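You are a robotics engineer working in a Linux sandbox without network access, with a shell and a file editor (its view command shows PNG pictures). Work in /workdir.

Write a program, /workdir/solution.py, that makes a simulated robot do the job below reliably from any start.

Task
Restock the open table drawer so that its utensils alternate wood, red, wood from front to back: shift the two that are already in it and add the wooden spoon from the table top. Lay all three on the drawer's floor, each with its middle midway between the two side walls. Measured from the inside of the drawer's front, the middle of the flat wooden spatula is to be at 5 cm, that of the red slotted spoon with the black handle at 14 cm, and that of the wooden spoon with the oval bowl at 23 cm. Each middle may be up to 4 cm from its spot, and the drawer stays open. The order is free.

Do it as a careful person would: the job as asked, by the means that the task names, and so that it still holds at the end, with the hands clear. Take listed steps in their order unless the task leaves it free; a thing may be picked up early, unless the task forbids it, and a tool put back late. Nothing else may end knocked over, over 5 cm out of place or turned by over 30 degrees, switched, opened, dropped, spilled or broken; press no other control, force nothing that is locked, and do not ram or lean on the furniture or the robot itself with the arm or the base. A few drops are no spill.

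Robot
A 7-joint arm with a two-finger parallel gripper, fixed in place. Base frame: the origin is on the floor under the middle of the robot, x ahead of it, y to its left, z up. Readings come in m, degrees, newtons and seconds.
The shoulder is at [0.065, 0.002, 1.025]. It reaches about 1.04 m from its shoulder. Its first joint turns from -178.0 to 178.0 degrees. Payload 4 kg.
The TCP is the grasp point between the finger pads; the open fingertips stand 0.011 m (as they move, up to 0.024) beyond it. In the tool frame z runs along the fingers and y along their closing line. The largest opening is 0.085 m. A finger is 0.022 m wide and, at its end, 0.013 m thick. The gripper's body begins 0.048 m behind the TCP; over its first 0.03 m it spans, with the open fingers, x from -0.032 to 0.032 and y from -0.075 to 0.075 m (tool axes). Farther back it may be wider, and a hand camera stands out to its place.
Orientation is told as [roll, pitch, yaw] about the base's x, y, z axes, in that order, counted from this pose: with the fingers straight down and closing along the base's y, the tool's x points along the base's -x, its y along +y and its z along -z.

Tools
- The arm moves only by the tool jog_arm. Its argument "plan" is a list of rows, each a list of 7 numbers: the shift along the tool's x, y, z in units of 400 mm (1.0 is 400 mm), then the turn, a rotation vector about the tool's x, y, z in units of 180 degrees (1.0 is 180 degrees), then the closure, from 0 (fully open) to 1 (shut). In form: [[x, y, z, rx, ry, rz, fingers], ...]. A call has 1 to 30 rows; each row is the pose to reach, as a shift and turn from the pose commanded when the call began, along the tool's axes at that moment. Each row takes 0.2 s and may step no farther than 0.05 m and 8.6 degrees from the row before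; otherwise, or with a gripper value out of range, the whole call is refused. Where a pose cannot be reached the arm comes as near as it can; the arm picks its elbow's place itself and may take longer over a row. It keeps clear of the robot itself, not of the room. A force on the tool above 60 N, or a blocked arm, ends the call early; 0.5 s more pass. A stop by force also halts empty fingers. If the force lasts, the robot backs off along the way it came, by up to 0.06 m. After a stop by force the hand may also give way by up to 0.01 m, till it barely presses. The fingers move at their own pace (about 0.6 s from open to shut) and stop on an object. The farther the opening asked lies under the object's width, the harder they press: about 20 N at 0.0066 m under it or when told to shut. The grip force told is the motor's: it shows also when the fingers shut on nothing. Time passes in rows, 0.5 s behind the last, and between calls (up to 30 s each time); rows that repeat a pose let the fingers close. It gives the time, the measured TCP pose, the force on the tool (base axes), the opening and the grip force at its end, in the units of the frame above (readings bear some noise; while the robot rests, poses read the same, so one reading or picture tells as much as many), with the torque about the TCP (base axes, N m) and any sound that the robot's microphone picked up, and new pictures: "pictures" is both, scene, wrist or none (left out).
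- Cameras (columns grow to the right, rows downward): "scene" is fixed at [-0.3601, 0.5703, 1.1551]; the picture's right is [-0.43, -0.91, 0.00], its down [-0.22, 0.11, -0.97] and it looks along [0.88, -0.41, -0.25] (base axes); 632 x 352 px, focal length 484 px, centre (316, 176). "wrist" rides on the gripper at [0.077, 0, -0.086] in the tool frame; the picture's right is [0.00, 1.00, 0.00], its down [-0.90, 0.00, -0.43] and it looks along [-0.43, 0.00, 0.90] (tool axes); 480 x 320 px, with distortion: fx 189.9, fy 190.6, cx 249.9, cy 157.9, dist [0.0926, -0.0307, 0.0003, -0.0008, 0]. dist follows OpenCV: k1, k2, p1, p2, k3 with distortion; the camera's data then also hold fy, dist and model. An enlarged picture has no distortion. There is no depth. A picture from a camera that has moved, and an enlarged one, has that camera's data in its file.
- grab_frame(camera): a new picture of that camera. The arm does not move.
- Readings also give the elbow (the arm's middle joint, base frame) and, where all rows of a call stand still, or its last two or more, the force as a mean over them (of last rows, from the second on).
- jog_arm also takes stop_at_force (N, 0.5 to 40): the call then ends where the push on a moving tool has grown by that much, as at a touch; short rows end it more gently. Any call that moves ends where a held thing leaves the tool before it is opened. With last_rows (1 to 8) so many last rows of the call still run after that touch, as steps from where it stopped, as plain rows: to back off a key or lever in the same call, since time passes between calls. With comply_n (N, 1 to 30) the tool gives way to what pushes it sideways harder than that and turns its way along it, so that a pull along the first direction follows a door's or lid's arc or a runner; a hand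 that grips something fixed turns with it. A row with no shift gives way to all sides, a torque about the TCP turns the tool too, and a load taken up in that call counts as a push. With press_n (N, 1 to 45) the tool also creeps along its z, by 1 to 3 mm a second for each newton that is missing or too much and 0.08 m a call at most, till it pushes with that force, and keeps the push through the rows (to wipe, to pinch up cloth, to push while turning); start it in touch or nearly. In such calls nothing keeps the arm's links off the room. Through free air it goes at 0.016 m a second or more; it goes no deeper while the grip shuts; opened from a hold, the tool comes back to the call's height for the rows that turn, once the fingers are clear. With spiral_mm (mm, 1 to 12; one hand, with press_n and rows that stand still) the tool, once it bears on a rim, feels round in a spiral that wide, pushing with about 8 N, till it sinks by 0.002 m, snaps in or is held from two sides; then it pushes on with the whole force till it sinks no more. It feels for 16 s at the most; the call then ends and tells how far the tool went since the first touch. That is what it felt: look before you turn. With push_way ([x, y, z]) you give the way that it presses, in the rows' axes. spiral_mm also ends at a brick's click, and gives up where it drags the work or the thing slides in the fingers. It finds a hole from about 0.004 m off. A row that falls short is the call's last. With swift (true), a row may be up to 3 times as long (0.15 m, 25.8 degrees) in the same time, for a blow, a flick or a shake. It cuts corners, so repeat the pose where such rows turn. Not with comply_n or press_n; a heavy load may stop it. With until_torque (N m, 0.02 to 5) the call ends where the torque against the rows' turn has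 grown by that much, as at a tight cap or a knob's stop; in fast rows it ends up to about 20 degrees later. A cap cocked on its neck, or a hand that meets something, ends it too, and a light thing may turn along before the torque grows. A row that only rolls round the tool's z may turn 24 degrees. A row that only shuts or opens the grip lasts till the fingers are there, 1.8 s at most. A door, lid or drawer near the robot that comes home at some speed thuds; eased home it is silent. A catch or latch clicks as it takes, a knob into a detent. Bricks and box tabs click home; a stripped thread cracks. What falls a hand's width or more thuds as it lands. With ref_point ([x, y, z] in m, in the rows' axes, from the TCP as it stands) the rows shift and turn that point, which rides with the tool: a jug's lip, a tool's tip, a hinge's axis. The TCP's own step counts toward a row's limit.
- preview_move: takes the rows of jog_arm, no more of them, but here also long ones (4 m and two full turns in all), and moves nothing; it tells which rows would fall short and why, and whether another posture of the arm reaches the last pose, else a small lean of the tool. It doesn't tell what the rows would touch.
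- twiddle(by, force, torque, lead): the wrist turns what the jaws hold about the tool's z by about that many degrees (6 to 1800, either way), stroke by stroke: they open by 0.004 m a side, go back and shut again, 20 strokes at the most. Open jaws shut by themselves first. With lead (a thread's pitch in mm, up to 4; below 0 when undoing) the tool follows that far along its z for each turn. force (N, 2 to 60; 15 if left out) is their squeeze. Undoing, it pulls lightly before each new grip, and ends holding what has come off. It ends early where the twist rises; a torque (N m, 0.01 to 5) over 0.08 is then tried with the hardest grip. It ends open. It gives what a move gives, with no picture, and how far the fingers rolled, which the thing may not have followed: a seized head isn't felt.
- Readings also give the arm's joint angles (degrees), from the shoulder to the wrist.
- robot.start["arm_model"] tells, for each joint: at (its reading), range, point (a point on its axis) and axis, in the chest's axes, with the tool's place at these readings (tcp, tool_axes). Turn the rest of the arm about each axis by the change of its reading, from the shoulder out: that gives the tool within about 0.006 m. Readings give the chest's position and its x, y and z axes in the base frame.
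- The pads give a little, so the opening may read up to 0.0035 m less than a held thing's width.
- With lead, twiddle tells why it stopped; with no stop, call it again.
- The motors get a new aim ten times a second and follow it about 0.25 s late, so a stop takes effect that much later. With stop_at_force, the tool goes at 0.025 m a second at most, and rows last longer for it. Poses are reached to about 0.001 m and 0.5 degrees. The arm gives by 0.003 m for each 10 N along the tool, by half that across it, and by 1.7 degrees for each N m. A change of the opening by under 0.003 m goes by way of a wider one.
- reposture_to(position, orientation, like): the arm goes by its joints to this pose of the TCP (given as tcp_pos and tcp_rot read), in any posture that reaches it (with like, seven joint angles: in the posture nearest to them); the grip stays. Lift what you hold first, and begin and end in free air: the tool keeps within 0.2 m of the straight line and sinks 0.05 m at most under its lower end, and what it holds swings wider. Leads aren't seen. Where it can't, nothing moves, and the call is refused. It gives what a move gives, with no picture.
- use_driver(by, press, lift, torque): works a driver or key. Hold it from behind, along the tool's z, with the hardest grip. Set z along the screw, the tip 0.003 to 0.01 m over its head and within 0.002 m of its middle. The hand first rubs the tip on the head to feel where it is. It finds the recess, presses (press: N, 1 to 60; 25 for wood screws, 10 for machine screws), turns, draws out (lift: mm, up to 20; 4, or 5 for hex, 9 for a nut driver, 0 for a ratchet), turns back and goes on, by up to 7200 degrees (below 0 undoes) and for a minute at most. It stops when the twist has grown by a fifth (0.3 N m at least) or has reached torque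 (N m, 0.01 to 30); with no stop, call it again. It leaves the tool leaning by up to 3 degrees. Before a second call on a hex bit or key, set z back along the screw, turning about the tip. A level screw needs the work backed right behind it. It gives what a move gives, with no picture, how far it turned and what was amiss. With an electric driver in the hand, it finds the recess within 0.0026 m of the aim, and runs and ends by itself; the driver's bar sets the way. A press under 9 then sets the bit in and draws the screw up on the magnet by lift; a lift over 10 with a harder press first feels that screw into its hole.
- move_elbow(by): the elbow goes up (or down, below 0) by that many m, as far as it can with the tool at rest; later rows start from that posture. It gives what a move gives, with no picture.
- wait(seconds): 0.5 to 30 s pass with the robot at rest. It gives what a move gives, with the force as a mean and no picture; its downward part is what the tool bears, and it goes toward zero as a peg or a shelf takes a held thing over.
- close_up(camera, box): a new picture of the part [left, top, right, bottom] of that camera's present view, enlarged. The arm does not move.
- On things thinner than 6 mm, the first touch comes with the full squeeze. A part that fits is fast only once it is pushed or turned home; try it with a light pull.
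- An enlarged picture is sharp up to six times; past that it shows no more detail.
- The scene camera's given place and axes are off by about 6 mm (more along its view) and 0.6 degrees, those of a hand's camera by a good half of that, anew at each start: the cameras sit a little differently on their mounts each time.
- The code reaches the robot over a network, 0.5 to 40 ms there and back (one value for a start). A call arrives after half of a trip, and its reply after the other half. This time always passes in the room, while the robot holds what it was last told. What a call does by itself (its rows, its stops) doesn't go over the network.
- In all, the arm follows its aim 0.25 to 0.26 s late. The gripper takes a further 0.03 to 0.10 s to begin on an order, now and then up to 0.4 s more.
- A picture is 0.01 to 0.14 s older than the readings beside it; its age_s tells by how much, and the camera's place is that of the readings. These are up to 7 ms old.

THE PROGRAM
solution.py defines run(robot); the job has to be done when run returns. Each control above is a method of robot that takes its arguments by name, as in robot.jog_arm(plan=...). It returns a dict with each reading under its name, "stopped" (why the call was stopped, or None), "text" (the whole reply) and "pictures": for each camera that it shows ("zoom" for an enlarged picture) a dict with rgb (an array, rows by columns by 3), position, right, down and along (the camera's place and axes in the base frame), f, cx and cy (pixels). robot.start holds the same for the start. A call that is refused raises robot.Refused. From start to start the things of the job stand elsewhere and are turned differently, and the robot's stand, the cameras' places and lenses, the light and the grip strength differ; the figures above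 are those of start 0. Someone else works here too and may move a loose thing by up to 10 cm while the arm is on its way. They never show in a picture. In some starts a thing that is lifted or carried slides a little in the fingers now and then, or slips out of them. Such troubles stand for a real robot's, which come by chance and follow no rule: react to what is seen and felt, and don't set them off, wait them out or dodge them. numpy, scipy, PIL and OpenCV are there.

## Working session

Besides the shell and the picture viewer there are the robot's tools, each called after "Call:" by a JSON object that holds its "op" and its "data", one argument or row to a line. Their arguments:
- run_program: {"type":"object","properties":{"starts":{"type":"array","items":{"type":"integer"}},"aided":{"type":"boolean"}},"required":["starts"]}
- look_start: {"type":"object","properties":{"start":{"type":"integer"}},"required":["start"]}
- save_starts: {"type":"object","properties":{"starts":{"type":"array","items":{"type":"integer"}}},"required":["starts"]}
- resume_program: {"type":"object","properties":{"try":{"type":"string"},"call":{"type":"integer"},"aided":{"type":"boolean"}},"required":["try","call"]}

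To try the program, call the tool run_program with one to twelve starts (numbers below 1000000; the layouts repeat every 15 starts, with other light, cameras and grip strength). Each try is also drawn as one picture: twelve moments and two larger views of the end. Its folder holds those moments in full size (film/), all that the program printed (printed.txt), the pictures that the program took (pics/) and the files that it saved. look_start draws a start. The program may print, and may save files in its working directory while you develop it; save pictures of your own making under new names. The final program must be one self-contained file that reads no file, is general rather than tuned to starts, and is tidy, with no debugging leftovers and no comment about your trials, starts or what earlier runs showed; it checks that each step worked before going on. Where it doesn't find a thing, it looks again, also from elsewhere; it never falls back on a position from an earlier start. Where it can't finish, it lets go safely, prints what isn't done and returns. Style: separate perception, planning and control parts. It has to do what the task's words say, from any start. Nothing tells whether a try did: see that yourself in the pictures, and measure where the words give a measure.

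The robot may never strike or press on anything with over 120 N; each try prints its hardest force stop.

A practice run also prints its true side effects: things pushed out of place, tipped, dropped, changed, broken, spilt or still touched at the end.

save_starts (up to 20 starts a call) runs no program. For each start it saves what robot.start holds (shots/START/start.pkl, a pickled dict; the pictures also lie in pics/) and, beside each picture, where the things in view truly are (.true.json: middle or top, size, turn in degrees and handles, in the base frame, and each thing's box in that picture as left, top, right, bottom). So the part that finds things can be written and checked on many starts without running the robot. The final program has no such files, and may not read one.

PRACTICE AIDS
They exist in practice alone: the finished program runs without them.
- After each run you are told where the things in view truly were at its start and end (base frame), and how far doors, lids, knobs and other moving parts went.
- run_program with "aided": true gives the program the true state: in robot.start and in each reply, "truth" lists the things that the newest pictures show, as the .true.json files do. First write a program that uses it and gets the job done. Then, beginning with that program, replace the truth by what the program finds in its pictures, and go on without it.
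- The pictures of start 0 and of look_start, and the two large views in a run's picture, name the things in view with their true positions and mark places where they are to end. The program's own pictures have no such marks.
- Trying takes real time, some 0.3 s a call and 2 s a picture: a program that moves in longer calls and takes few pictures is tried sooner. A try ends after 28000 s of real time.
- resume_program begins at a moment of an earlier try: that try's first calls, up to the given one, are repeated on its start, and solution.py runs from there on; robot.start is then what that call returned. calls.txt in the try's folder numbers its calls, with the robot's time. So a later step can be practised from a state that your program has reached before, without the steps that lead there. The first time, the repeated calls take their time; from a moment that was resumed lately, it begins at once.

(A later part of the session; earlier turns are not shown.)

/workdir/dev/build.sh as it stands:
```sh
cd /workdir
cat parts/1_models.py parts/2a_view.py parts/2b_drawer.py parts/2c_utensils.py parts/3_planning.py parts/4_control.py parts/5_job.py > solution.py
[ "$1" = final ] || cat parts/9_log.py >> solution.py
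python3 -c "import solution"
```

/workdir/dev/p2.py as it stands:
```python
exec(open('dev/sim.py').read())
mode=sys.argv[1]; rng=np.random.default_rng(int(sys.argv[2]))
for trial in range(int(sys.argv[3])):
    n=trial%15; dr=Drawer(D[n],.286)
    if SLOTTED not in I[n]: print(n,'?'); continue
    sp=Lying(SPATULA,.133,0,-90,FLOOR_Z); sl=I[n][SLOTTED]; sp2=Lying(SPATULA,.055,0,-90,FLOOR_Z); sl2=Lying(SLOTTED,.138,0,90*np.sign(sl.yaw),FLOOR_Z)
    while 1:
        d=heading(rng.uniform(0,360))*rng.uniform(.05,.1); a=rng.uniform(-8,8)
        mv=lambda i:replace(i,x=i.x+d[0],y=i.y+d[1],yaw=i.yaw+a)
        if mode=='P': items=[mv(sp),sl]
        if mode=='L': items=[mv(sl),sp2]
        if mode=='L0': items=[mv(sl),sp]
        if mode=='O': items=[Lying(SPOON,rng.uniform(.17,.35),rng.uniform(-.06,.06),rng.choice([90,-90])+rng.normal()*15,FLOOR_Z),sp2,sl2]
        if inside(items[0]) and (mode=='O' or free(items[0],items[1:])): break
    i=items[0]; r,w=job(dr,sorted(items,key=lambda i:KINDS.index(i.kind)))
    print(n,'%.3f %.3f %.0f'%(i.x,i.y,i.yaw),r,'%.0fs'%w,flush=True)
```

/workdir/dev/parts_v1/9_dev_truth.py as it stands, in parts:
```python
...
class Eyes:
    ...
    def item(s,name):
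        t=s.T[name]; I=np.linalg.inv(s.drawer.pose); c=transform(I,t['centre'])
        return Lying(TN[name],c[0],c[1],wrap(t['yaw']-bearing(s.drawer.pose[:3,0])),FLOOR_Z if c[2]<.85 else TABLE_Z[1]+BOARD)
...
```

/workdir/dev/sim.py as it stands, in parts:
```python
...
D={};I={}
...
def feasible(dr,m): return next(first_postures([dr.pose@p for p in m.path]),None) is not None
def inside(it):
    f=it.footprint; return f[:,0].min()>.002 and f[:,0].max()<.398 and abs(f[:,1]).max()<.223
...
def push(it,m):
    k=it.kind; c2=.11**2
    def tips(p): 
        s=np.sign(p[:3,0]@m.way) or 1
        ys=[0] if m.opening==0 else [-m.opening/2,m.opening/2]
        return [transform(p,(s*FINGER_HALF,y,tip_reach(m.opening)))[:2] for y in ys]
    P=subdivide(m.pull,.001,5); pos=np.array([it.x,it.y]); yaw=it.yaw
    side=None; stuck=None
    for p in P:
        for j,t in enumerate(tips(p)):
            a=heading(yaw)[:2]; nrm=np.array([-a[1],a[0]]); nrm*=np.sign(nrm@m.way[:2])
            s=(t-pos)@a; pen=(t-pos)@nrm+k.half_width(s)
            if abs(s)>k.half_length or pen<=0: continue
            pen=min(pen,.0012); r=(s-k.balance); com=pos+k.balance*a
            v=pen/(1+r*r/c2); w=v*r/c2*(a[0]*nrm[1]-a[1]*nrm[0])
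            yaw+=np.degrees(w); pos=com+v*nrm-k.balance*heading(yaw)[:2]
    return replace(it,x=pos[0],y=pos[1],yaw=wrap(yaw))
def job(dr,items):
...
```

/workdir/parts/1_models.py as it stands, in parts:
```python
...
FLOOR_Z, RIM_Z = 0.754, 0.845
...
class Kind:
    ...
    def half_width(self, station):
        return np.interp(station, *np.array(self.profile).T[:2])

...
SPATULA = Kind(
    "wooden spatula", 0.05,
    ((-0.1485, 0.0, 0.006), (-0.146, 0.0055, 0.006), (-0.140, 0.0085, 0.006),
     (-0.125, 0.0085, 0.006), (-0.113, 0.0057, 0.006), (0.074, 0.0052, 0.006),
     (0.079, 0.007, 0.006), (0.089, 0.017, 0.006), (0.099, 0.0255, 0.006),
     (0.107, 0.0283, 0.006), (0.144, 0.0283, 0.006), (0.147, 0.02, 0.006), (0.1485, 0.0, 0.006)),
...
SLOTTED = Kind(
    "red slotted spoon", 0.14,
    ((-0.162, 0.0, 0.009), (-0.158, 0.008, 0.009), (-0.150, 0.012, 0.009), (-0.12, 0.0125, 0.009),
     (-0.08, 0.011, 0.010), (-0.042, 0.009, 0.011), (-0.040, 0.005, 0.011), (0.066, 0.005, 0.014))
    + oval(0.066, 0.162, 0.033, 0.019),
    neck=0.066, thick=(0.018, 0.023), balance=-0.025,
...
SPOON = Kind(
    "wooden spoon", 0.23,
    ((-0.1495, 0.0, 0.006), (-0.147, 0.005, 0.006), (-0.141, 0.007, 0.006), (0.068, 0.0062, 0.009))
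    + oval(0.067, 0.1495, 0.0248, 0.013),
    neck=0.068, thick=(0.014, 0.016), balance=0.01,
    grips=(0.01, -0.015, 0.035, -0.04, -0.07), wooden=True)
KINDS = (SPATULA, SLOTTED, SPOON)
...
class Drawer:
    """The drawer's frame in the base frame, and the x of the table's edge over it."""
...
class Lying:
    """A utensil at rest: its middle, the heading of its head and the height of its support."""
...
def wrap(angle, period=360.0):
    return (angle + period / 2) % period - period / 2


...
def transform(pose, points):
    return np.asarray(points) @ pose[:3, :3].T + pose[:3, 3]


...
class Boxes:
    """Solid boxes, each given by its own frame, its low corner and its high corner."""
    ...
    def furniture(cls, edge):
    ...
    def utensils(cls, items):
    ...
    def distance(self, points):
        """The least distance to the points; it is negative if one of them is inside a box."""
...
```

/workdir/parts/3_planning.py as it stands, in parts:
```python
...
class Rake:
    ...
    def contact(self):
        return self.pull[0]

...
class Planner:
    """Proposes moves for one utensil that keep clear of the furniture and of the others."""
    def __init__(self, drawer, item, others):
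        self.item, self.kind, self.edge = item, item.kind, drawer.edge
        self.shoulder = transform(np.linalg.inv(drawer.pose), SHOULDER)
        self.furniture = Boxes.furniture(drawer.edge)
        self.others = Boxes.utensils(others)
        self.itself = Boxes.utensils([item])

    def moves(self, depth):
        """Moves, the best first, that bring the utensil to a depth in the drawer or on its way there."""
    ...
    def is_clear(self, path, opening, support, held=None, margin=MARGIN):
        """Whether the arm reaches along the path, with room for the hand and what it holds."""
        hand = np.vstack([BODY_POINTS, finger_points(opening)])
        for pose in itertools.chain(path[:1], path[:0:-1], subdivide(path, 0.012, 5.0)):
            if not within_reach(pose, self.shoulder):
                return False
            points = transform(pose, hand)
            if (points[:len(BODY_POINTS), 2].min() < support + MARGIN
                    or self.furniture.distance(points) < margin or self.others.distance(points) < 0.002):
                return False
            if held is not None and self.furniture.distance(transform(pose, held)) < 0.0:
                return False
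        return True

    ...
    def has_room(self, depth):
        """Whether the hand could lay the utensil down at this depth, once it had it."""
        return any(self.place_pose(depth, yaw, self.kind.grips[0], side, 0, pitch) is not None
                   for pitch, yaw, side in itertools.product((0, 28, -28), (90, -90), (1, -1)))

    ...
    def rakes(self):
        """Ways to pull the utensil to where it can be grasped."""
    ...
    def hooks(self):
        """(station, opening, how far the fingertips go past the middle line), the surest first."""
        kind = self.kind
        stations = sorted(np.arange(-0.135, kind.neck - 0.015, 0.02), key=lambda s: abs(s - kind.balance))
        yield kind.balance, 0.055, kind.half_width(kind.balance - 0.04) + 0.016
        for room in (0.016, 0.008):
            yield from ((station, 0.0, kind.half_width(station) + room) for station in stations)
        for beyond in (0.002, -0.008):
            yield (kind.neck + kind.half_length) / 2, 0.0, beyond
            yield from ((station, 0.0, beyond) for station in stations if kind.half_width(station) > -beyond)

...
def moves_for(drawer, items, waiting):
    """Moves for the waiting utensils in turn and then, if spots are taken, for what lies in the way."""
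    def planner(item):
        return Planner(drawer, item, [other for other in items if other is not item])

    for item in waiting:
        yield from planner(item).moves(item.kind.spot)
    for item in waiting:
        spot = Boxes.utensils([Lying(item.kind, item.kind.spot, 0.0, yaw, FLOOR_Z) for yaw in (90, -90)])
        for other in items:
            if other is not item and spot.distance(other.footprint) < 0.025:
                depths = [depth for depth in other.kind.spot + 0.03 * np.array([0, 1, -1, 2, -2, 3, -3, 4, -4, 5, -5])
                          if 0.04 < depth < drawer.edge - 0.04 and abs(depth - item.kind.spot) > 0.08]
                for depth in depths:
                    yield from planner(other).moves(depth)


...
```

```bash
cd /workdir && python3 - <<'E'
def sub(f,a,b):
    s=open(f).read(); assert s.count(a)==1,(f,a,s.count(a)); open(f,'w').write(s.replace(a,b))
sub('parts/3_planning.py','''        self.itself = Boxes.utensils([item])
''','''        self.itself = Boxes.utensils([item])
        self.held_margin = min(0.0, self.furniture.distance(item.footprint) - 0.002)    # it may touch a wall now
''')
sub('parts/3_planning.py','self.furniture.distance(transform(pose, held)) < 0.0:','self.furniture.distance(transform(pose, held)) < self.held_margin:')
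sub('parts/3_planning.py','''    for item in waiting:
        spot = Boxes''','''    for item in (item for item in waiting if not planner(item).has_room(item.kind.spot)):
        spot = Boxes''')
sub('dev/sim.py',"    return replace(it,x=pos[0],y=pos[1],yaw=wrap(yaw))","    it=replace(it,x=pos[0],y=pos[1],yaw=wrap(yaw)); f=it.footprint\n    return replace(it,y=it.y-max(f[:,1].max()-.226,0)+max(-f[:,1].min()-.226,0),x=it.x-max(f[:,0].max()-.401,0)+max(-f[:,0].min()-.001,0))")
E
cat > dev/p4.py <<'E'
exec(open('dev/sim.py').read())
kind=KINDS[int(sys.argv[1])]
for n in map(int,sys.argv[2:]):
    dr=Drawer(D[n],.286)
    for yaw in (90,-90):
        out=[]
        for x in (.32,.33,.34,.35,.36,.366,.375):
            it=Lying(kind,x,0,yaw,FLOOR_Z); t=time.process_time()
            if not inside(replace(it,x=x-.003)): continue
            m=next((m for m in Planner(dr,it,[Lying(SPATULA,.055,0,-90,FLOOR_Z)]+[Lying(SLOTTED,.138,0,-90,FLOOR_Z)]*(kind is SPOON)).rakes() if feasible(dr,m)),None)
            tip=m and transform(m.contact,(0,0,.024))
            out.append('%.3f:'%x+('-' if m is None else 'tip(%.3f,%.2f)l%.0f'%(tip[0],tip[1],np.degrees(np.arcsin(m.contact[0,2]))*np.sign(m.contact[2,0])))+'/%.0fs'%(time.process_time()-t))
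        print(n,yaw,*out,flush=True)
E
timeout 500 python3 dev/p4.py 1 0 1 2 4 8 14 > dev/a.txt & timeout 500 python3 dev/p4.py 2 0 1 2 4 8 14 > dev/b.txt; wait; cat dev/a.txt dev/b.txt
```

```text
0 90 0.320:tip(0.328,0.11)l60/2s 0.330:tip(0.337,0.11)l64/2s 0.340:tip(0.346,0.11)l68/2s 0.350:tip(0.346,0.11)l68/3s 0.360:-/3s 0.366:-/3s
0 -90 0.320:tip(0.328,-0.11)l60/2s 0.330:tip(0.337,-0.11)l64/2s 0.340:tip(0.346,-0.11)l68/2s 0.350:tip(0.346,-0.11)l68/3s 0.360:-/3s 0.366:-/3s
1 90 0.320:tip(0.328,0.11)l60/2s 0.330:tip(0.337,0.11)l64/1s 0.340:tip(0.346,0.11)l68/1s 0.350:tip(0.346,0.11)l68/2s 0.360:-/2s 0.366:-/2s
1 -90 0.320:tip(0.328,-0.11)l60/1s 0.330:tip(0.337,-0.11)l64/1s 0.340:tip(0.346,-0.11)l68/1s 0.350:tip(0.346,-0.11)l68/2s 0.360:-/2s 0.366:-/2s
2 90 0.320:tip(0.328,0.11)l60/2s 0.330:tip(0.337,0.11)l64/1s 0.340:tip(0.346,0.11)l68/2s 0.350:tip(0.346,0.11)l68/3s 0.360:-/3s 0.366:-/2s
2 -90 0.320:tip(0.328,-0.11)l60/2s 0.330:tip(0.337,-0.11)l64/2s 0.340:tip(0.346,-0.11)l68/2s 0.350:tip(0.346,-0.11)l68/2s 0.360:-/3s 0.366:-/2s
4 90 0.320:tip(0.328,-0.03)l60/2s 0.330:tip(0.337,-0.03)l64/1s 0.340:tip(0.337,-0.05)l64/2s 0.350:-/2s 0.360:-/2s 0.366:-/2s
4 -90 0.320:tip(0.328,-0.11)l60/1s 0.330:tip(0.337,-0.11)l64/1s 0.340:tip(0.346,-0.11)l68/1s 0.350:tip(0.346,-0.11)l68/2s 0.360:-/1s 0.366:-/2s
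8 90 0.320:tip(0.328,-0.03)l60/2s 0.330:tip(0.337,-0.03)l64/2s 0.340:tip(0.337,-0.05)l64/3s 0.350:-/3s 0.360:-/2s 0.366:-/3s
8 -90 0.320:tip(0.328,-0.11)l60/2s 0.330:tip(0.337,-0.11)l64/1s 0.340:tip(0.346,-0.11)l68/2s 0.350:tip(0.346,-0.11)l68/2s 0.360:-/2s 0.366:-/2s
14 90 0.320:tip(0.328,-0.03)l60/2s 0.330:tip(0.337,-0.03)l64/2s 0.340:tip(0.337,-0.05)l64/3s 0.350:-/3s 0.360:-/3s 0.366:-/3s
14 -90 0.320:tip(0.328,-0.11)l60/2s 0.330:tip(0.337,-0.11)l64/1s 0.340:tip(0.346,-0.11)l68/2s 0.350:tip(0.346,-0.11)l68/2s 0.360:-/2s 0.366:-/2s
0 90 0.320:tip(0.328,0.11)l60/2s 0.330:tip(0.337,0.11)l64/2s 0.340:tip(0.337,0.11)l64/3s 0.350:-/2s 0.360:-/2s 0.366:-/2s 0.375:-/2s
0 -90 0.320:tip(0.328,-0.11)l60/2s 0.330:tip(0.337,-0.11)l64/2s 0.340:tip(0.337,-0.11)l64/2s 0.350:-/2s 0.360:-/2s 0.366:-/2s 0.375:-/2s
1 90 0.320:tip(0.328,0.11)l60/1s 0.330:tip(0.337,0.11)l64/1s 0.340:tip(0.337,0.11)l64/2s 0.350:-/2s 0.360:-/2s 0.366:-/2s 0.375:-/2s
1 -90 0.320:tip(0.328,-0.11)l60/1s 0.330:tip(0.337,-0.11)l64/1s 0.340:tip(0.337,-0.11)l64/2s 0.350:-/2s 0.360:-/2s 0.366:-/2s 0.375:-/2s
2 90 0.320:tip(0.328,0.11)l60/2s 0.330:tip(0.337,0.11)l64/1s 0.340:tip(0.337,0.11)l64/2s 0.350:-/2s 0.360:-/2s 0.366:-/2s 0.375:-/2s
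2 -90 0.320:tip(0.328,-0.11)l60/2s 0.330:tip(0.337,-0.11)l64/2s 0.340:tip(0.337,-0.11)l64/2s 0.350:-/2s 0.360:-/2s 0.366:-/2s 0.375:-/2s
4 90 0.320:tip(0.328,0.01)l60/1s 0.330:tip(0.337,0.01)l64/1s 0.340:-/2s 0.350:-/2s 0.360:-/2s 0.366:-/2s 0.375:-/2s
4 -90 0.320:tip(0.328,-0.11)l60/1s 0.330:tip(0.337,-0.11)l64/1s 0.340:tip(0.337,-0.11)l64/1s 0.350:-/2s 0.360:-/2s 0.366:-/2s 0.375:-/1s
8 90 0.320:tip(0.328,0.01)l60/2s 0.330:tip(0.337,0.01)l64/2s 0.340:-/2s 0.350:-/2s 0.360:-/2s 0.366:-/2s 0.375:-/2s
8 -90 0.320:tip(0.328,-0.11)l60/2s 0.330:tip(0.337,-0.11)l64/2s 0.340:tip(0.337,-0.11)l64/2s 0.350:-/2s 0.360:-/2s 0.366:-/2s 0.375:-/2s
14 90 0.320:tip(0.328,0.11)l60/2s 0.330:tip(0.337,0.11)l64/1s 0.340:tip(0.337,0.11)l64/2s 0.350:-/2s 0.360:-/2s 0.366:-/2s 0.375:-/2s
14 -90 0.320:tip(0.328,-0.11)l60/2s 0.330:tip(0.337,-0.11)l64/1s 0.340:tip(0.337,-0.11)l64/2s 0.350:-/2s 0.360:-/2s 0.366:-/2s 0.375:-/2s
```

```bash
cd /workdir && python3 - <<'E'
def sub(f,a,b):
    s=open(f).read(); assert s.count(a)==1,(f,a,s.count(a)); open(f,'w').write(s.replace(a,b))
sub('parts/3_planning.py','''        for beyond in (0.002, -0.008):
            yield (kind.neck + kind.half_length) / 2, 0.0, beyond
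''','''        head = (kind.neck + kind.half_length) / 2
        for beyond in (0.002, -0.008, 0.01 - kind.half_width(head)):
            yield head, 0.0, beyond
''')
E
sh dev/build.sh; (nohup python3 dev/p2.py O 2 45 > dev/pO.txt 2>&1; nohup python3 dev/p2.py L 2 45 > dev/pL.txt 2>&1 ) > /dev/null 2>&1 &
```

```text
(no output)
```

Call:
{"op": "run_program", "data": {
  "starts": [65,66,67,68,69,71,72,73,74,76,77,78]
}}

```text
start 65: the program ran to its end; ended at 304 s after 123 calls; force stops 0; side effects: none; picture: runs/012_start65/film.png
truly, at the start (base frame, m): wooden spatula middle [0.293, 0.545, 0.759], turned -72.0 degrees; spoon drawer top [0.363, 0.535, 0.754], turned -90.0 degrees; slotted spoon middle [0.465, 0.516, 0.765], turned -76.0 degrees; wooden spoon middle [0.624, 0.273, 0.919], turned -90.0 degrees; worn chopping board middle [0.624, 0.273, 0.906], turned -93.0 degrees
truly, at the end (base frame, m): wooden spatula middle [0.219, 0.534, 0.759], turned -90.0 degrees; spoon drawer top [0.363, 0.535, 0.754], turned -90.0 degrees; slotted spoon middle [0.303, 0.536, 0.765], turned -89.0 degrees; wooden spoon middle [0.388, 0.536, 0.761], turned -89.0 degrees; second table drawer middle [0.304, 0.535, 0.782], slid to 0.33 (shut 0.0, open 0.33)
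truly, parts that move: second table drawer slides from 0 (shut) to 330 (open) mm: 330 at the start, 330 to 330 on the way, 330 at the end; third table drawer slides from 0 (shut) to 330 (open) mm: 0 at the start, 0 to 0 on the way, 0 at the end
Looking again: the wooden spatula isn't where it was
Done: wooden spatula 0.8 cm from its spot, red slotted spoon 0.3 cm from its spot, wooden spoon 0.3 cm from its spot.

start 66: the program ran to its end; ended at 280 s after 125 calls; force stops 0; side effects: none; picture: runs/012_start66/film.png
truly, at the start (base frame, m): wooden spatula middle [0.195, 0.585, 0.759], turned -90.0 degrees; spoon drawer top [0.263, 0.585, 0.754], turned -90.0 degrees; slotted spoon middle [0.359, 0.597, 0.765], turned 93.0 degrees; wooden spoon middle [0.524, 0.323, 0.919], turned -90.0 degrees; second table drawer middle [0.204, 0.585, 0.782], slid to 0.33 (shut 0.0, open 0.33)
truly, at the end (base frame, m): wooden spatula middle [0.116, 0.582, 0.759], turned -90.0 degrees; spoon drawer top [0.263, 0.585, 0.754], turned -90.0 degrees; slotted spoon middle [0.202, 0.586, 0.765], turned 90.0 degrees; wooden spoon middle [0.287, 0.586, 0.761], turned -89.0 degrees; second table drawer middle [0.204, 0.585, 0.782], slid to 0.33 (shut 0.0, open 0.33)
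truly, parts that move: second table drawer slides from 0 (shut) to 330 (open) mm: 330 at the start, 330 to 330 on the way, 330 at the end; third table drawer slides from 0 (shut) to 330 (open) mm: 0 at the start, 0 to 0 on the way, 0 at the end
Looking again: the wooden spatula isn't where it was
Done: wooden spatula 0.4 cm from its spot, red slotted spoon 0.2 cm from its spot, wooden spoon 0.5 cm from its spot.

start 67: the program ran to its end; ended at 240 s after 101 calls; force stops 0; side effects: none; picture: runs/012_start67/film.png
truly, at the start (base frame, m): wooden spatula middle [0.551, 0.276, 0.759], turned -135.0 degrees; spoon drawer top [0.6, 0.228, 0.754], turned -135.0 degrees; slotted spoon middle [0.602, 0.178, 0.765], turned -145.0 degrees; wooden spoon middle [0.599, -0.142, 0.919], turned -135.0 degrees; second table drawer middle [0.558, 0.27, 0.782], slid to 0.33 (shut 0.0, open 0.33)
truly, at the end (base frame, m): wooden spatula middle [0.499, 0.33, 0.759], turned -136.0 degrees; spoon drawer top [0.6, 0.228, 0.754], turned -135.0 degrees; slotted spoon middle [0.554, 0.269, 0.765], turned -134.0 degrees; wooden spoon middle [0.619, 0.206, 0.761], turned -135.0 degrees; second table drawer middle [0.558, 0.27, 0.782], slid to 0.33 (shut 0.0, open 0.33)
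truly, parts that move: second table drawer slides from 0 (shut) to 330 (open) mm: 330 at the start, 330 to 330 on the way, 330 at the end; third table drawer slides from 0 (shut) to 330 (open) mm: 0 at the start, 0 to 0 on the way, 0 at the end
Done: wooden spatula 0.8 cm from its spot, red slotted spoon 0.1 cm from its spot, wooden spoon 0.1 cm from its spot.

start 68: the program ran to its end; ended at 395 s after 172 calls; force stops 0; side effects: none; picture: runs/012_start68/film.png
truly, at the start (base frame, m): wooden spatula middle [0.587, 0.311, 0.759], turned -135.0 degrees; spoon drawer top [0.635, 0.263, 0.754], turned -135.0 degrees; slotted spoon middle [0.713, 0.207, 0.765], turned -145.0 degrees; wooden spoon middle [0.634, -0.107, 0.919], turned -135.0 degrees; worn chopping board middle [0.634, -0.107, 0.906], turned -138.0 degrees; third table drawer middle [0.42, -0.335, 0.782], slid to 0.0 (shut 0.0, open 0.33); non-slip mat middle [0.74, -0.049, 0.901], turned -130.0 degrees; masa ball middle [0.55, -0.539, 0.924]
truly, at the end (base frame, m): wooden spatula middle [0.532, 0.364, 0.759], turned -134.0 degrees; spoon drawer top [0.635, 0.263, 0.754], turned -135.0 degrees; slotted spoon middle [0.591, 0.307, 0.765], turned -134.0 degrees; wooden spoon middle [0.654, 0.247, 0.761], turned -135.0 degrees; second table drawer middle [0.593, 0.305, 0.782], slid to 0.33 (shut 0.0, open 0.33)
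truly, parts that move: third table drawer slides from 0 (shut) to 330 (open) mm: 0 at the start, 0 to 0 on the way, 0 at the end; second table drawer slides from 0 (shut) to 330 (open) mm: 330 at the start, 330 to 330 on the way, 330 at the end
Looking again: stopped in row 8: the held thing left the tool; the commanded pose is now the measured one
Looking again: stopped in row 10: the held thing left the tool; the commanded pose is now the measured one
Looking again: stopped in row 10: the held thing left the tool; the commanded pose is now the measured one
Done: wooden spatula 0.7 cm from its spot, red slotted spoon 0.3 cm from its spot, wooden spoon 0.4 cm from its spot.

start 69: the program ran to its end; ended at 408 s after 180 calls; force stops 0; side effects: none; picture: runs/012_start69/film.png
truly, at the start (base frame, m): wooden spatula middle [0.395, 0.435, 0.759], turned -90.0 degrees; spoon drawer top [0.463, 0.435, 0.754], turned -90.0 degrees; slotted spoon middle [0.57, 0.458, 0.765], turned 113.0 degrees; wooden spoon middle [0.724, 0.173, 0.919], turned -90.0 degrees
truly, at the end (base frame, m): wooden spatula middle [0.317, 0.435, 0.759], turned -90.0 degrees; spoon drawer top [0.463, 0.435, 0.754], turned -90.0 degrees; slotted spoon middle [0.402, 0.433, 0.765], turned 91.0 degrees; wooden spoon middle [0.49, 0.433, 0.761], turned -89.0 degrees; second table drawer middle [0.404, 0.435, 0.782], slid to 0.33 (shut 0.0, open 0.33)
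truly, parts that move: second table drawer slides from 0 (shut) to 330 (open) mm: 330 at the start, 330 to 330 on the way, 330 at the end; third table drawer slides from 0 (shut) to 330 (open) mm: 0 at the start, 0 to 0 on the way, 0 at the end
Looking again: stopped in row 9: the held thing left the tool; the commanded pose is now the measured one
Looking again: stopped in row 3: the held thing left the tool; the commanded pose is now the measured one
Looking again: stopped in row 1: the held thing left the tool; the commanded pose is now the measured one
Done: wooden spatula 0.5 cm from its spot, red slotted spoon 0.2 cm from its spot, wooden spoon 0.1 cm from its spot.

start 71: the program ran to its end; ended at 251 s after 99 calls; force stops 0; side effects: none; picture: runs/012_start71/film.png
truly, at the start (base frame, m): wooden spatula middle [0.587, 0.241, 0.759], turned -135.0 degrees; spoon drawer top [0.635, 0.192, 0.754], turned -135.0 degrees; slotted spoon middle [0.689, 0.151, 0.765], turned 23.0 degrees; wooden spoon middle [0.634, -0.178, 0.919], turned -135.0 degrees; second table drawer middle [0.593, 0.234, 0.782], slid to 0.33 (shut 0.0, open 0.33); worn chopping board middle [0.634, -0.178, 0.906], turned -138.0 degrees; non-slip mat middle [0.74, -0.12, 0.901], turned -130.0 degrees
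truly, at the end (base frame, m): wooden spatula middle [0.532, 0.294, 0.759], turned -135.0 degrees; spoon drawer top [0.635, 0.192, 0.754], turned -135.0 degrees; slotted spoon middle [0.591, 0.236, 0.765], turned 45.0 degrees; wooden spoon middle [0.652, 0.172, 0.761], turned -135.0 degrees; second table drawer middle [0.593, 0.234, 0.782], slid to 0.3299 (shut 0.0, open 0.33)
truly, parts that move: second table drawer slides from 0 (shut) to 330 (open) mm: 330 at the start, 329.9 to 330 on the way, 329.9 at the end; third table drawer slides from 0 (shut) to 330 (open) mm: 0 at the start, 0 to 0 on the way, 0 at the end
Done: wooden spatula 0.7 cm from its spot, red slotted spoon 0.1 cm from its spot, wooden spoon 0.3 cm from its spot.

start 72: the program ran to its end; ended at 255 s after 98 calls; force stops 0; side effects: none; picture: runs/012_start72/film.png
truly, at the start (base frame, m): wooden spatula middle [0.395, 0.435, 0.759], turned -90.0 degrees; spoon drawer top [0.463, 0.435, 0.754], turned -90.0 degrees; slotted spoon middle [0.54, 0.416, 0.765], turned -91.0 degrees; wooden spoon middle [0.724, 0.173, 0.919], turned -90.0 degrees; second table drawer middle [0.404, 0.435, 0.782], slid to 0.33 (shut 0.0, open 0.33)
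truly, at the end (base frame, m): wooden spatula middle [0.32, 0.435, 0.759], turned -90.0 degrees; spoon drawer top [0.463, 0.435, 0.754], turned -90.0 degrees; slotted spoon middle [0.402, 0.435, 0.765], turned -90.0 degrees; wooden spoon middle [0.493, 0.443, 0.761], turned -89.0 degrees; second table drawer middle [0.404, 0.435, 0.782], slid to 0.3299 (shut 0.0, open 0.33)
truly, parts that move: second table drawer slides from 0 (shut) to 330 (open) mm: 330 at the start, 329.9 to 330 on the way, 329.9 at the end; third table drawer slides from 0 (shut) to 330 (open) mm: 0 at the start, 0 to 0 on the way, 0 at the end
Done: wooden spatula 0.8 cm from its spot, red slotted spoon 0.2 cm from its spot, wooden spoon 0.9 cm from its spot.

start 73: the program ran to its end; ended at 294 s after 112 calls; force stops 0; side effects: none; picture: runs/012_start73/film.png
truly, at the start (base frame, m): wooden spatula middle [0.445, 0.385, 0.759], turned -90.0 degrees; spoon drawer top [0.513, 0.385, 0.754], turned -90.0 degrees; slotted spoon middle [0.615, 0.399, 0.765], turned -71.0 degrees; wooden spoon middle [0.774, 0.123, 0.919], turned -90.0 degrees
truly, at the end (base frame, m): wooden spatula middle [0.368, 0.384, 0.759], turned -91.0 degrees; spoon drawer top [0.513, 0.385, 0.754], turned -90.0 degrees; slotted spoon middle [0.451, 0.382, 0.765], turned -90.0 degrees; wooden spoon middle [0.54, 0.383, 0.761], turned -91.0 degrees; second table drawer middle [0.454, 0.385, 0.782], slid to 0.33 (shut 0.0, open 0.33)
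truly, parts that move: second table drawer slides from 0 (shut) to 330 (open) mm: 330 at the start, 330 to 330 on the way, 330 at the end; third table drawer slides from 0 (shut) to 330 (open) mm: 0 at the start, 0 to 0 on the way, 0 at the end
Looking again: the wooden spatula isn't where it was
Done: wooden spatula 0.7 cm from its spot, red slotted spoon 0.1 cm from its spot, wooden spoon 0.1 cm from its spot.

start 74: the program ran to its end; ended at 369 s after 169 calls; force stops 0; side effects: none; picture: runs/012_start74/film.png
truly, at the start (base frame, m): wooden spatula middle [0.145, 0.585, 0.759], turned -90.0 degrees; spoon drawer top [0.213, 0.585, 0.754], turned -90.0 degrees; slotted spoon middle [0.276, 0.623, 0.765], turned 111.0 degrees; wooden spoon middle [0.474, 0.323, 0.919], turned -90.0 degrees; second table drawer middle [0.154, 0.585, 0.782], slid to 0.33 (shut 0.0, open 0.33)
truly, at the end (base frame, m): wooden spatula middle [0.066, 0.583, 0.759], turned -90.0 degrees; spoon drawer top [0.213, 0.585, 0.754], turned -90.0 degrees; slotted spoon middle [0.151, 0.584, 0.765], turned 90.0 degrees; wooden spoon middle [0.238, 0.583, 0.761], turned -89.0 degrees; second table drawer middle [0.154, 0.585, 0.782], slid to 0.33 (shut 0.0, open 0.33)
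truly, parts that move: second table drawer slides from 0 (shut) to 330 (open) mm: 330 at the start, 330 to 330 on the way, 330 at the end; third table drawer slides from 0 (shut) to 330 (open) mm: 0 at the start, 0 to 0 on the way, 0 at the end
Looking again: the wooden spatula isn't where it was
Looking again: stopped in row 5: the held thing left the tool; the commanded pose is now the measured one
Looking again: stopped in row 4: the held thing left the tool; the commanded pose is now the measured one
Done: wooden spatula 0.5 cm from its spot, red slotted spoon 0.2 cm from its spot, wooden spoon 0.4 cm from its spot.

start 76: the program ran to its end; ended at 248 s after 102 calls; force stops 0; side effects: none; picture: runs/012_start76/film.png
truly, at the start (base frame, m): wooden spatula middle [0.587, 0.241, 0.759], turned -135.0 degrees; spoon drawer top [0.635, 0.192, 0.754], turned -135.0 degrees; slotted spoon middle [0.682, 0.143, 0.765], turned -143.0 degrees; wooden spoon middle [0.634, -0.178, 0.919], turned -135.0 degrees; worn chopping board middle [0.634, -0.178, 0.906], turned -138.0 degrees
truly, at the end (base frame, m): wooden spatula middle [0.532, 0.295, 0.759], turned -135.0 degrees; spoon drawer top [0.635, 0.192, 0.754], turned -135.0 degrees; slotted spoon middle [0.592, 0.233, 0.765], turned -134.0 degrees; wooden spoon middle [0.653, 0.173, 0.761], turned -135.0 degrees; second table drawer middle [0.593, 0.234, 0.782], slid to 0.33 (shut 0.0, open 0.33)
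truly, parts that move: second table drawer slides from 0 (shut) to 330 (open) mm: 330 at the start, 330 to 330 on the way, 330 at the end; third table drawer slides from 0 (shut) to 330 (open) mm: 0 at the start, 0 to 0 on the way, 0 at the end
Done: wooden spatula 0.6 cm from its spot, red slotted spoon 0.1 cm from its spot, wooden spoon 0.2 cm from its spot.

start 77: the program ran to its end; ended at 391 s after 169 calls; force stops 0; side effects: none; picture: runs/012_start77/film.png
truly, at the start (base frame, m): wooden spatula middle [0.445, 0.311, 0.759], turned -135.0 degrees; spoon drawer top [0.494, 0.263, 0.754], turned -135.0 degrees; slotted spoon middle [0.567, 0.194, 0.765], turned 14.0 degrees; wooden spoon middle [0.493, -0.107, 0.919], turned -135.0 degrees; second table drawer middle [0.452, 0.305, 0.782], slid to 0.33 (shut 0.0, open 0.33)
truly, at the end (base frame, m): wooden spatula middle [0.391, 0.363, 0.759], turned -135.0 degrees; spoon drawer top [0.494, 0.263, 0.754], turned -135.0 degrees; slotted spoon middle [0.451, 0.306, 0.765], turned 46.0 degrees; wooden spoon middle [0.514, 0.247, 0.761], turned -136.0 degrees; second table drawer middle [0.452, 0.305, 0.782], slid to 0.33 (shut 0.0, open 0.33)
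truly, parts that move: second table drawer slides from 0 (shut) to 330 (open) mm: 330 at the start, 329.9 to 330 on the way, 330 at the end; third table drawer slides from 0 (shut) to 330 (open) mm: 0 at the start, 0 to 0 on the way, 0 at the end
Looking again: the fingers don't hold the red slotted spoon
Looking again: stopped in row 8: the held thing left the tool; the commanded pose is now the measured one
Looking again: stopped in row 4: the held thing left the tool; the commanded pose is now the measured one
Done: wooden spatula 0.8 cm from its spot, red slotted spoon 0.1 cm from its spot, wooden spoon 0.5 cm from its spot.

start 78: the program ran to its end; ended at 263 s after 98 calls; force stops 0; side effects: none; picture: runs/012_start78/film.png
truly, at the start (base frame, m): wooden spatula middle [0.395, 0.535, 0.759], turned -90.0 degrees; spoon drawer top [0.463, 0.535, 0.754], turned -90.0 degrees; slotted spoon middle [0.55, 0.551, 0.765], turned -105.0 degrees; wooden spoon middle [0.724, 0.273, 0.919], turned -90.0 degrees; second table drawer middle [0.404, 0.535, 0.782], slid to 0.33 (shut 0.0, open 0.33)
truly, at the end (base frame, m): wooden spatula middle [0.319, 0.534, 0.759], turned -90.0 degrees; spoon drawer top [0.463, 0.535, 0.754], turned -90.0 degrees; slotted spoon middle [0.401, 0.536, 0.765], turned -90.0 degrees; wooden spoon middle [0.489, 0.532, 0.761], turned -90.0 degrees; second table drawer middle [0.404, 0.535, 0.782], slid to 0.33 (shut 0.0, open 0.33)
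truly, parts that move: second table drawer slides from 0 (shut) to 330 (open) mm: 330 at the start, 330 to 330 on the way, 330 at the end; third table drawer slides from 0 (shut) to 330 (open) mm: 0 at the start, 0 to 0 on the way, 0 at the end
Done: wooden spatula 0.7 cm from its spot, red slotted spoon 0.4 cm from its spot, wooden spoon 0.3 cm from its spot.
```

```bash
cd /workdir; for s in 77 68 69 74 65 66 73; do echo == $s; grep -e SETBACK -e '^do' -e 'grasp ' -e 'do  -> False' runs/012_start$s/dbg.txt | cut -c1-150; done; cat dev/pO.txt dev/pL.txt
```

```text
== 77
do Transfer <n spatula 0.133 0.001 -90.3 z0.754> g[[0.0, 0.0, -1.0], [0.133, -0.009, 0.778]] p[[-0.342, -0.0, -0.94], [0.066, -0.01, 0.786]]
38 grasp  -> None (0.5s) 0.0113
do Rake <ted spoon 0.297 -0.002 58.8 z0.754> o0.0 [[0.743, -0.0, -0.669], [0.301, -0.032, 0.778]] [[0.342, -0.0, -0.94], [0.181, -0.032, 0.78]]
do Transfer <ted spoon 0.204 0.012 36.1 z0.754> g[[0.0, 0.0, -1.0], [0.155, -0.023, 0.778]] p[[0.0, 0.0, -1.0], [0.14, -0.06, 0.778]]
145 grasp  -> None (0.6s) 0.0207
do SETBACK the fingers don't hold the red slotted spoon [-0.3, 0.1, 0.8] 0.032
do Transfer <ted spoon 0.153 0.002 81.9 z0.754> g[[0.0, 0.0, -1.0], [0.145, -0.057, 0.778]] p[[0.0, 0.0, -1.0], [0.14, -0.06, 0.778]]
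186 grasp  -> None (0.6s) 0.0203
do Transfer <den spoon 0.462 -0.262 -90.7 z0.911> g[[0.0, 0.0, -1.0], [0.462, -0.272, 0.935]] p[[0.342, 0.0, -0.94], [0.218, -0.01, 0.786]]
247 grasp  -> None (0.6s) 0.0116
do SETBACK stopped in row 8: the held thing left the tool; the commanded pose is now the measured one [0.7, 0.1, -0.9] 0.025
do Transfer <den spoon 0.351 0.000 -84.3 z0.911> g[[0.0, 0.0, -1.0], [0.352, -0.01, 0.935]] p[[0.342, 0.0, -0.94], [0.218, -0.01, 0.786]]
304 grasp  -> None (0.5s) 0.0118
do SETBACK stopped in row 4: the held thing left the tool; the commanded pose is now the measured one [0.7, 0.6, 0.6] 0.025
do Transfer <den spoon 0.351 -0.001 -83.8 z0.911> g[[0.0, 0.0, -1.0], [0.352, -0.011, 0.935]] p[[0.342, 0.0, -0.94], [0.218, -0.01, 0.786]]
353 grasp  -> None (0.5s) 0.0115
== 68
do Transfer <n spatula 0.133 0.000 -90.3 z0.754> g[[0.0, 0.0, -1.0], [0.133, -0.01, 0.778]] p[[-0.342, -0.0, -0.94], [0.066, -0.01, 0.786]]
50 grasp  -> None (0.5s) 0.0114
do Rake <ted spoon 0.295 0.016 -100.8 z0.754> o0.0 [[0.899, -0.0, -0.438], [0.309, 0.05, 0.774]] [[0.342, -0.0, -0.94], [0.174, 0.05, 0.78]]
do Transfer <ted spoon 0.178 0.007 -63.9 z0.754> g[[0.0, 0.0, -1.0], [0.152, 0.061, 0.778]] p[[0.0, 0.0, -1.0], [0.14, 0.06, 0.778]]
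147 grasp  -> None (0.6s) 0.0208
do SETBACK stopped in row 8: the held thing left the tool; the commanded pose is now the measured one [0.0, -0.3, 0.6] 0.0321
do Transfer <ted spoon 0.179 0.009 -63.4 z0.754> g[[0.0, 0.0, -1.0], [0.152, 0.063, 0.778]] p[[0.0, 0.0, -1.0], [0.14, 0.06, 0.778]]
189 grasp  -> None (0.7s) 0.0208
do Transfer <den spoon 0.458 -0.263 -90.2 z0.911> g[[0.0, 0.0, -1.0], [0.458, -0.273, 0.935]] p[[0.342, 0.0, -0.94], [0.218, -0.01, 0.786]]
250 grasp  -> None (0.5s) 0.0113
do SETBACK stopped in row 10: the held thing left the tool; the commanded pose is now the measured one [0.3, 0.5, 0.1] 0.025
do Transfer <den spoon 0.398 -0.259 -88.8 z0.911> g[[0.0, 0.0, -1.0], [0.398, -0.269, 0.935]] p[[0.342, 0.0, -0.94], [0.218, -0.01, 0.786]]
303 grasp  -> None (0.4s) 0.0111
do SETBACK stopped in row 10: the held thing left the tool; the commanded pose is now the measured one [0.2, 0.0, -0.6] 0.0247
do Transfer <den spoon 0.396 -0.198 -88.3 z0.911> g[[0.0, 0.0, -1.0], [0.396, -0.208, 0.935]] p[[0.342, 0.0, -0.94], [0.218, -0.01, 0.786]]
356 grasp  -> None (0.5s) 0.011
== 69
do Transfer <n spatula 0.134 0.000 -90.2 z0.754> g[[0.0, 0.0, -1.0], [0.134, -0.01, 0.778]] p[[-0.342, -0.0, -0.94], [0.066, -0.01, 0.786]]
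56 grasp  -> None (0.6s) 0.0115
do Rake <ted spoon 0.307 0.027 111.9 z0.754> o0.0 [[0.899, -0.0, -0.438], [0.309, 0.05, 0.774]] [[0.342, -0.0, -0.94], [0.22, 0.05, 0.78]]
do Transfer <ted spoon 0.234 0.006 129.1 z0.754> g[[0.068, 0.055, -0.996], [0.211, 0.033, 0.779]] p[[0.0, 0.0, -1.0], [0.14, 0.035, 0.779]]
154 grasp  -> None (0.7s) 0.0087
do Transfer <den spoon 0.458 -0.262 -89.7 z0.911> g[[0.087, 0.0, -0.996], [0.457, -0.272, 0.937]] p[[0.342, 0.0, -0.94], [0.218, -0.01, 0.786]]
214 grasp  -> None (0.5s) 0.0111
do SETBACK stopped in row 9: the held thing left the tool; the commanded pose is now the measured one [-0.2, -0.8, 0.4] 0.0247
do Transfer <den spoon 0.403 -0.256 -87.3 z0.911> g[[0.0, 0.0, -1.0], [0.403, -0.266, 0.935]] p[[0.342, 0.0, -0.94], [0.218, -0.01, 0.786]]
266 grasp  -> None (0.4s) 0.0112
do SETBACK stopped in row 3: the held thing left the tool; the commanded pose is now the measured one [0.3, 0.2, -0.4] 0.0249
do Transfer <den spoon 0.403 -0.257 -87.2 z0.911> g[[0.0, 0.0, -1.0], [0.404, -0.267, 0.935]] p[[0.342, 0.0, -0.94], [0.218, -0.01, 0.786]]
315 grasp  -> None (0.5s) 0.0113
do SETBACK stopped in row 1: the held thing left the tool; the commanded pose is now the measured one [-0.2, 0.1, 0.3] 0.0248
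do Transfer <den spoon 0.317 0.002 -92.6 z0.911> g[[0.087, -0.004, -0.996], [0.315, -0.008, 0.937]] p[[0.342, 0.0, -0.94], [0.218, -0.01, 0.786]]
369 grasp  -> None (0.4s) 0.0116
== 74
do Transfer <n spatula 0.133 0.002 -90.1 z0.754> g[[0.0, 0.0, -1.0], [0.133, -0.008, 0.778]] p[[-0.342, -0.0, -0.94], [0.066, -0.01, 0.786]]
grasp SETBACK the wooden spatula isn't where it was [1.0, 0.5, -0.3] 0.0382
do SETBACK the wooden spatula isn't where it was [-1.1, -0.6, -0.4] 0.0382
do Transfer <n spatula 0.085 0.070 -90.5 z0.754> g[[0.0, 0.0, -1.0], [0.085, 0.06, 0.778]] p[[-0.342, -0.0, -0.94], [0.066, -0.01, 0.786]]
76 grasp  -> None (0.6s) 0.0117
do Rake <ted spoon 0.263 0.039 110.5 z0.754> o0.055 [[0.866, -0.0, -0.5], [0.303, 0.015, 0.773]] [[0.342, -0.0, -0.94], [0.172, 0.015, 0.776]]
do Transfer <ted spoon 0.156 0.042 76.6 z0.754> g[[0.0, 0.0, -1.0], [0.142, -0.017, 0.778]] p[[0.0, 0.0, -1.0], [0.14, -0.06, 0.778]]
174 grasp  -> None (0.7s) 0.0204
do SETBACK stopped in row 5: the held thing left the tool; the commanded pose is now the measured one [0.8, -0.2, 0.0] 0.0322
do Transfer <ted spoon 0.152 0.037 76.8 z0.754> g[[0.0, 0.0, -1.0], [0.138, -0.021, 0.778]] p[[0.0, 0.0, -1.0], [0.14, -0.06, 0.778]]
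215 grasp  -> None (0.7s) 0.0203
do Transfer <den spoon 0.459 -0.262 -89.8 z0.911> g[[0.0, 0.0, -1.0], [0.459, -0.272, 0.935]] p[[0.342, 0.0, -0.94], [0.218, -0.01, 0.786]]
275 grasp  -> None (0.6s) 0.0111
do SETBACK stopped in row 4: the held thing left the tool; the commanded pose is now the measured one [-0.2, 0.5, -0.4] 0.0248
do Transfer <den spoon 0.459 -0.260 -89.8 z0.911> g[[0.0, 0.0, -1.0], [0.459, -0.27, 0.935]] p[[0.342, 0.0, -0.94], [0.218, -0.01, 0.786]]
326 grasp  -> None (0.5s) 0.0119
== 65
do Transfer <n spatula 0.130 0.009 -71.9 z0.754> g[[0.0, 0.0, -1.0], [0.133, -0.001, 0.778]] p[[-0.342, -0.0, -0.94], [0.066, -0.01, 0.786]]
grasp SETBACK the wooden spatula isn't where it was [0.3, 0.8, 0.4] 0.0381
do SETBACK the wooden spatula isn't where it was [-0.6, 0.3, 0.1] 0.0381
do Transfer <n spatula 0.224 -0.025 -62.8 z0.754> g[[0.0, 0.0, -1.0], [0.201, 0.019, 0.778]] p[[-0.342, -0.0, -0.94], [0.066, 0.05, 0.786]]
92 grasp  -> None (0.5s) 0.0121
do Rake <ted spoon 0.311 -0.014 -72.1 z0.754> o0.0 [[0.899, -0.0, -0.438], [0.31, 0.02, 0.774]] [[0.342, -0.0, -0.94], [0.172, 0.02, 0.78]]
do Transfer <ted spoon 0.185 -0.028 -53.2 z0.754> g[[0.0, 0.0, -1.0], [0.15, 0.02, 0.778]] p[[0.0, 0.0, -1.0], [0.14, 0.06, 0.778]]
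204 grasp  -> None (0.5s) 0.0207
do Transfer <den spoon 0.456 -0.265 -89.7 z0.911> g[[0.0, 0.0, -1.0], [0.456, -0.275, 0.935]] p[[0.342, 0.0, -0.94], [0.218, -0.01, 0.786]]
262 grasp  -> None (0.4s) 0.0112
== 66
do Transfer <n spatula 0.133 0.002 -90.3 z0.754> g[[0.0, 0.0, -1.0], [0.133, -0.008, 0.778]] p[[-0.342, -0.0, -0.94], [0.066, -0.01, 0.786]]
grasp SETBACK the wooden spatula isn't where it was [-0.6, 0.3, -0.7] 0.0382
do SETBACK the wooden spatula isn't where it was [1.0, -0.2, 0.8] 0.0382
do Transfer <n spatula 0.087 0.035 -94.5 z0.754> g[[0.0, 0.0, -1.0], [0.087, 0.025, 0.778]] p[[-0.342, -0.0, -0.94], [0.066, -0.01, 0.786]]
76 grasp  -> None (0.6s) 0.0114
do Rake <ted spoon 0.296 0.013 92.4 z0.754> o0.0 [[0.866, -0.0, -0.5], [0.304, -0.022, 0.775]] [[0.342, -0.0, -0.94], [0.171, -0.022, 0.78]]
do Transfer <ted spoon 0.184 0.025 51.4 z0.754> g[[0.0, 0.0, -1.0], [0.146, -0.021, 0.778]] p[[0.0, 0.0, -1.0], [0.14, -0.06, 0.778]]
173 grasp  -> None (0.7s) 0.0207
do Transfer <den spoon 0.462 -0.261 -90.3 z0.911> g[[0.0, 0.0, -1.0], [0.462, -0.271, 0.935]] p[[0.342, 0.0, -0.94], [0.218, -0.01, 0.786]]
235 grasp  -> None (0.5s) 0.0115
== 73
do Transfer <n spatula 0.134 0.000 -90.2 z0.754> g[[0.0, 0.0, -1.0], [0.134, -0.01, 0.778]] p[[-0.342, -0.0, -0.94], [0.066, -0.01, 0.786]]
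grasp SETBACK the wooden spatula isn't where it was [0.5, 0.1, -0.5] 0.0383
do SETBACK the wooden spatula isn't where it was [0.2, -0.3, 0.2] 0.0383
do Transfer <n spatula 0.133 0.001 -90.2 z0.754> g[[0.0, 0.0, -1.0], [0.133, -0.009, 0.778]] p[[-0.342, -0.0, -0.94], [0.066, -0.01, 0.786]]
91 grasp  -> None (0.0s) 0.0114
do Rake <ted spoon 0.301 0.020 -70.4 z0.754> o0.0 [[0.866, -0.0, -0.5], [0.302, 0.053, 0.775]] [[0.342, -0.0, -0.94], [0.17, 0.053, 0.78]]
do Transfer <ted spoon 0.184 0.008 -50.8 z0.754> g[[0.0, 0.0, -1.0], [0.146, 0.055, 0.778]] p[[0.0, 0.0, -1.0], [0.14, 0.06, 0.778]]
191 grasp  -> None (0.6s) 0.0208
do Transfer <den spoon 0.462 -0.258 -89.9 z0.911> g[[0.174, 0.0, -0.985], [0.458, -0.268, 0.938]] p[[0.342, 0.0, -0.94], [0.218, -0.01, 0.786]]
251 grasp  -> None (0.5s) 0.0112
0 0.187 0.012 -95 LO 1s
1 0.271 -0.042 -95 oO 2s
2 0.344 0.022 77 oooO 3s
3 0.310 -0.022 102 oO 3s
4 0.189 -0.036 106 opPp FAIL [('spatula', np.float64(0.094), np.float64(-0.0), -91), ('d spoon', 0.138, 0, -90), ('n spoon', np.float64(0.155), np.float64(-0.045), 106)] 24s
5 0.263 0.011 -107 oO 1s
6 0.319 -0.000 105 ooO 2s
7 0.177 0.024 -111 O 1s
8 0.345 0.011 86 ooO 3s
9 0.279 -0.046 -92 oO 1s
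10 0.258 0.014 -67 oO 1s
11 0.261 0.056 -103 oO 2s
12 0.223 0.051 88 oO 1s
13 0.190 -0.053 -73 LO 1s
14 0.240 -0.016 -89  0s
0 0.224 0.014 -94  0s
1 0.208 0.008 -62 O 1s
2 0.333 0.044 -77 oO 3s
3 0.186 -0.029 89 O 1s
4 0.268 0.035 -98 ooL FAIL [('spatula', 0.055, 0, -90), ('d spoon', np.float64(0.141), np.float64(-0.0), 90), ('n spoon', np.float64(0.184), np.float64(0.04), -90)] 30s
5 0.178 0.046 -70 O 1s
6 0.189 -0.060 -82 O 1s
7 0.254 0.038 -80 oO 2s
8 0.235 0.024 96 oO 2s
9 0.295 0.047 -80 oO 2s
10 0.298 0.029 101 ooO 2s
11 0.223 0.018 95  0s
12 0.334 0.028 -88 ooO 3s
13 0.319 0.056 -94 ooO 2s
14 0.299 -0.032 95 oO 2s
0 0.221 -0.002 73 O 2s
1 0.255 -0.038 -103 oO 2s
2 0.232 0.021 -88 oO 2s
3 0.201 -0.042 -105 LO 3s
4 0.235 -0.049 -99 oO 2s
5 0.214 0.003 -97  0s
6 0.209 0.053 66 O 1s
7 0.202 -0.023 -117 O 1s
8 0.302 -0.053 -97 oO 2s
9 0.202 -0.024 89 O 1s
10 0.174 -0.021 83 LO 2s
11 0.179 0.003 113 O 1s
12 0.340 -0.047 98 oooO 3s
13 0.259 -0.052 -119 oO 2s
14 0.200 -0.045 84 O 1s
0 0.322 0.061 -110 lL 4s
1 0.335 0.042 -94 llL 3s
2 0.257 -0.062 53 L 0s
3 0.211 0.050 -106 L 1s
4 0.219 0.024 -78 L 0s
5 0.208 -0.026 -72 L 0s
6 0.277 -0.040 87 lL 2s
7 0.265 0.056 -97 lL 2s
8 0.343 -0.051 -101 lL 5s
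9 0.228 0.015 119 L 2s
10 0.195 0.059 65 L 0s
11 0.303 -0.057 71 lL 3s
12 0.237 0.046 -96 lL 2s
13 0.211 0.040 -66 L 0s
14 0.270 -0.032 106 lL 2s
0 0.272 -0.055 -108 lL 2s
1 0.170 -0.005 -102 L 0s
2 0.271 -0.069 52 L 0s
3 0.313 -0.033 -112 llL 2s
4 0.337 -0.021 -79 lL 3s
5 0.252 -0.026 -82 lL 2s
6 0.247 -0.030 100 lL 2s
7 0.288 -0.047 -105 lL 2s
8 0.213 -0.019 -107 L 1s
9 0.253 0.071 118 lL 2s
10 0.318 -0.046 68 lL 2s
11 0.185 0.064 70 L 0s
12 0.328 -0.030 -85 llL 4s
13 0.222 -0.017 -76 L 0s
14 0.202 0.019 105 L 0s
0 0.272 0.062 -122 lL 2s
1 0.190 0.013 -96 L 0s
2 0.267 -0.086 55 L 1s
3 0.230 0.046 -103 lL 2s
4 0.320 -0.030 -76 lL 4s
5 0.320 0.031 -71 lL 2s
6 0.345 0.000 98 llL 4s
7 0.221 0.039 -94 lL 2s
8 0.319 -0.061 -103 lL 3s
9 0.300 -0.040 105 lL 2s
10 0.289 0.076 58 L 2s
11 0.233 0.051 62 L 0s
12 0.355 0.003 -91 llL 5s
13 0.250 -0.067 -73 lL 3s
14 0.226 -0.010 118 L 1s
```

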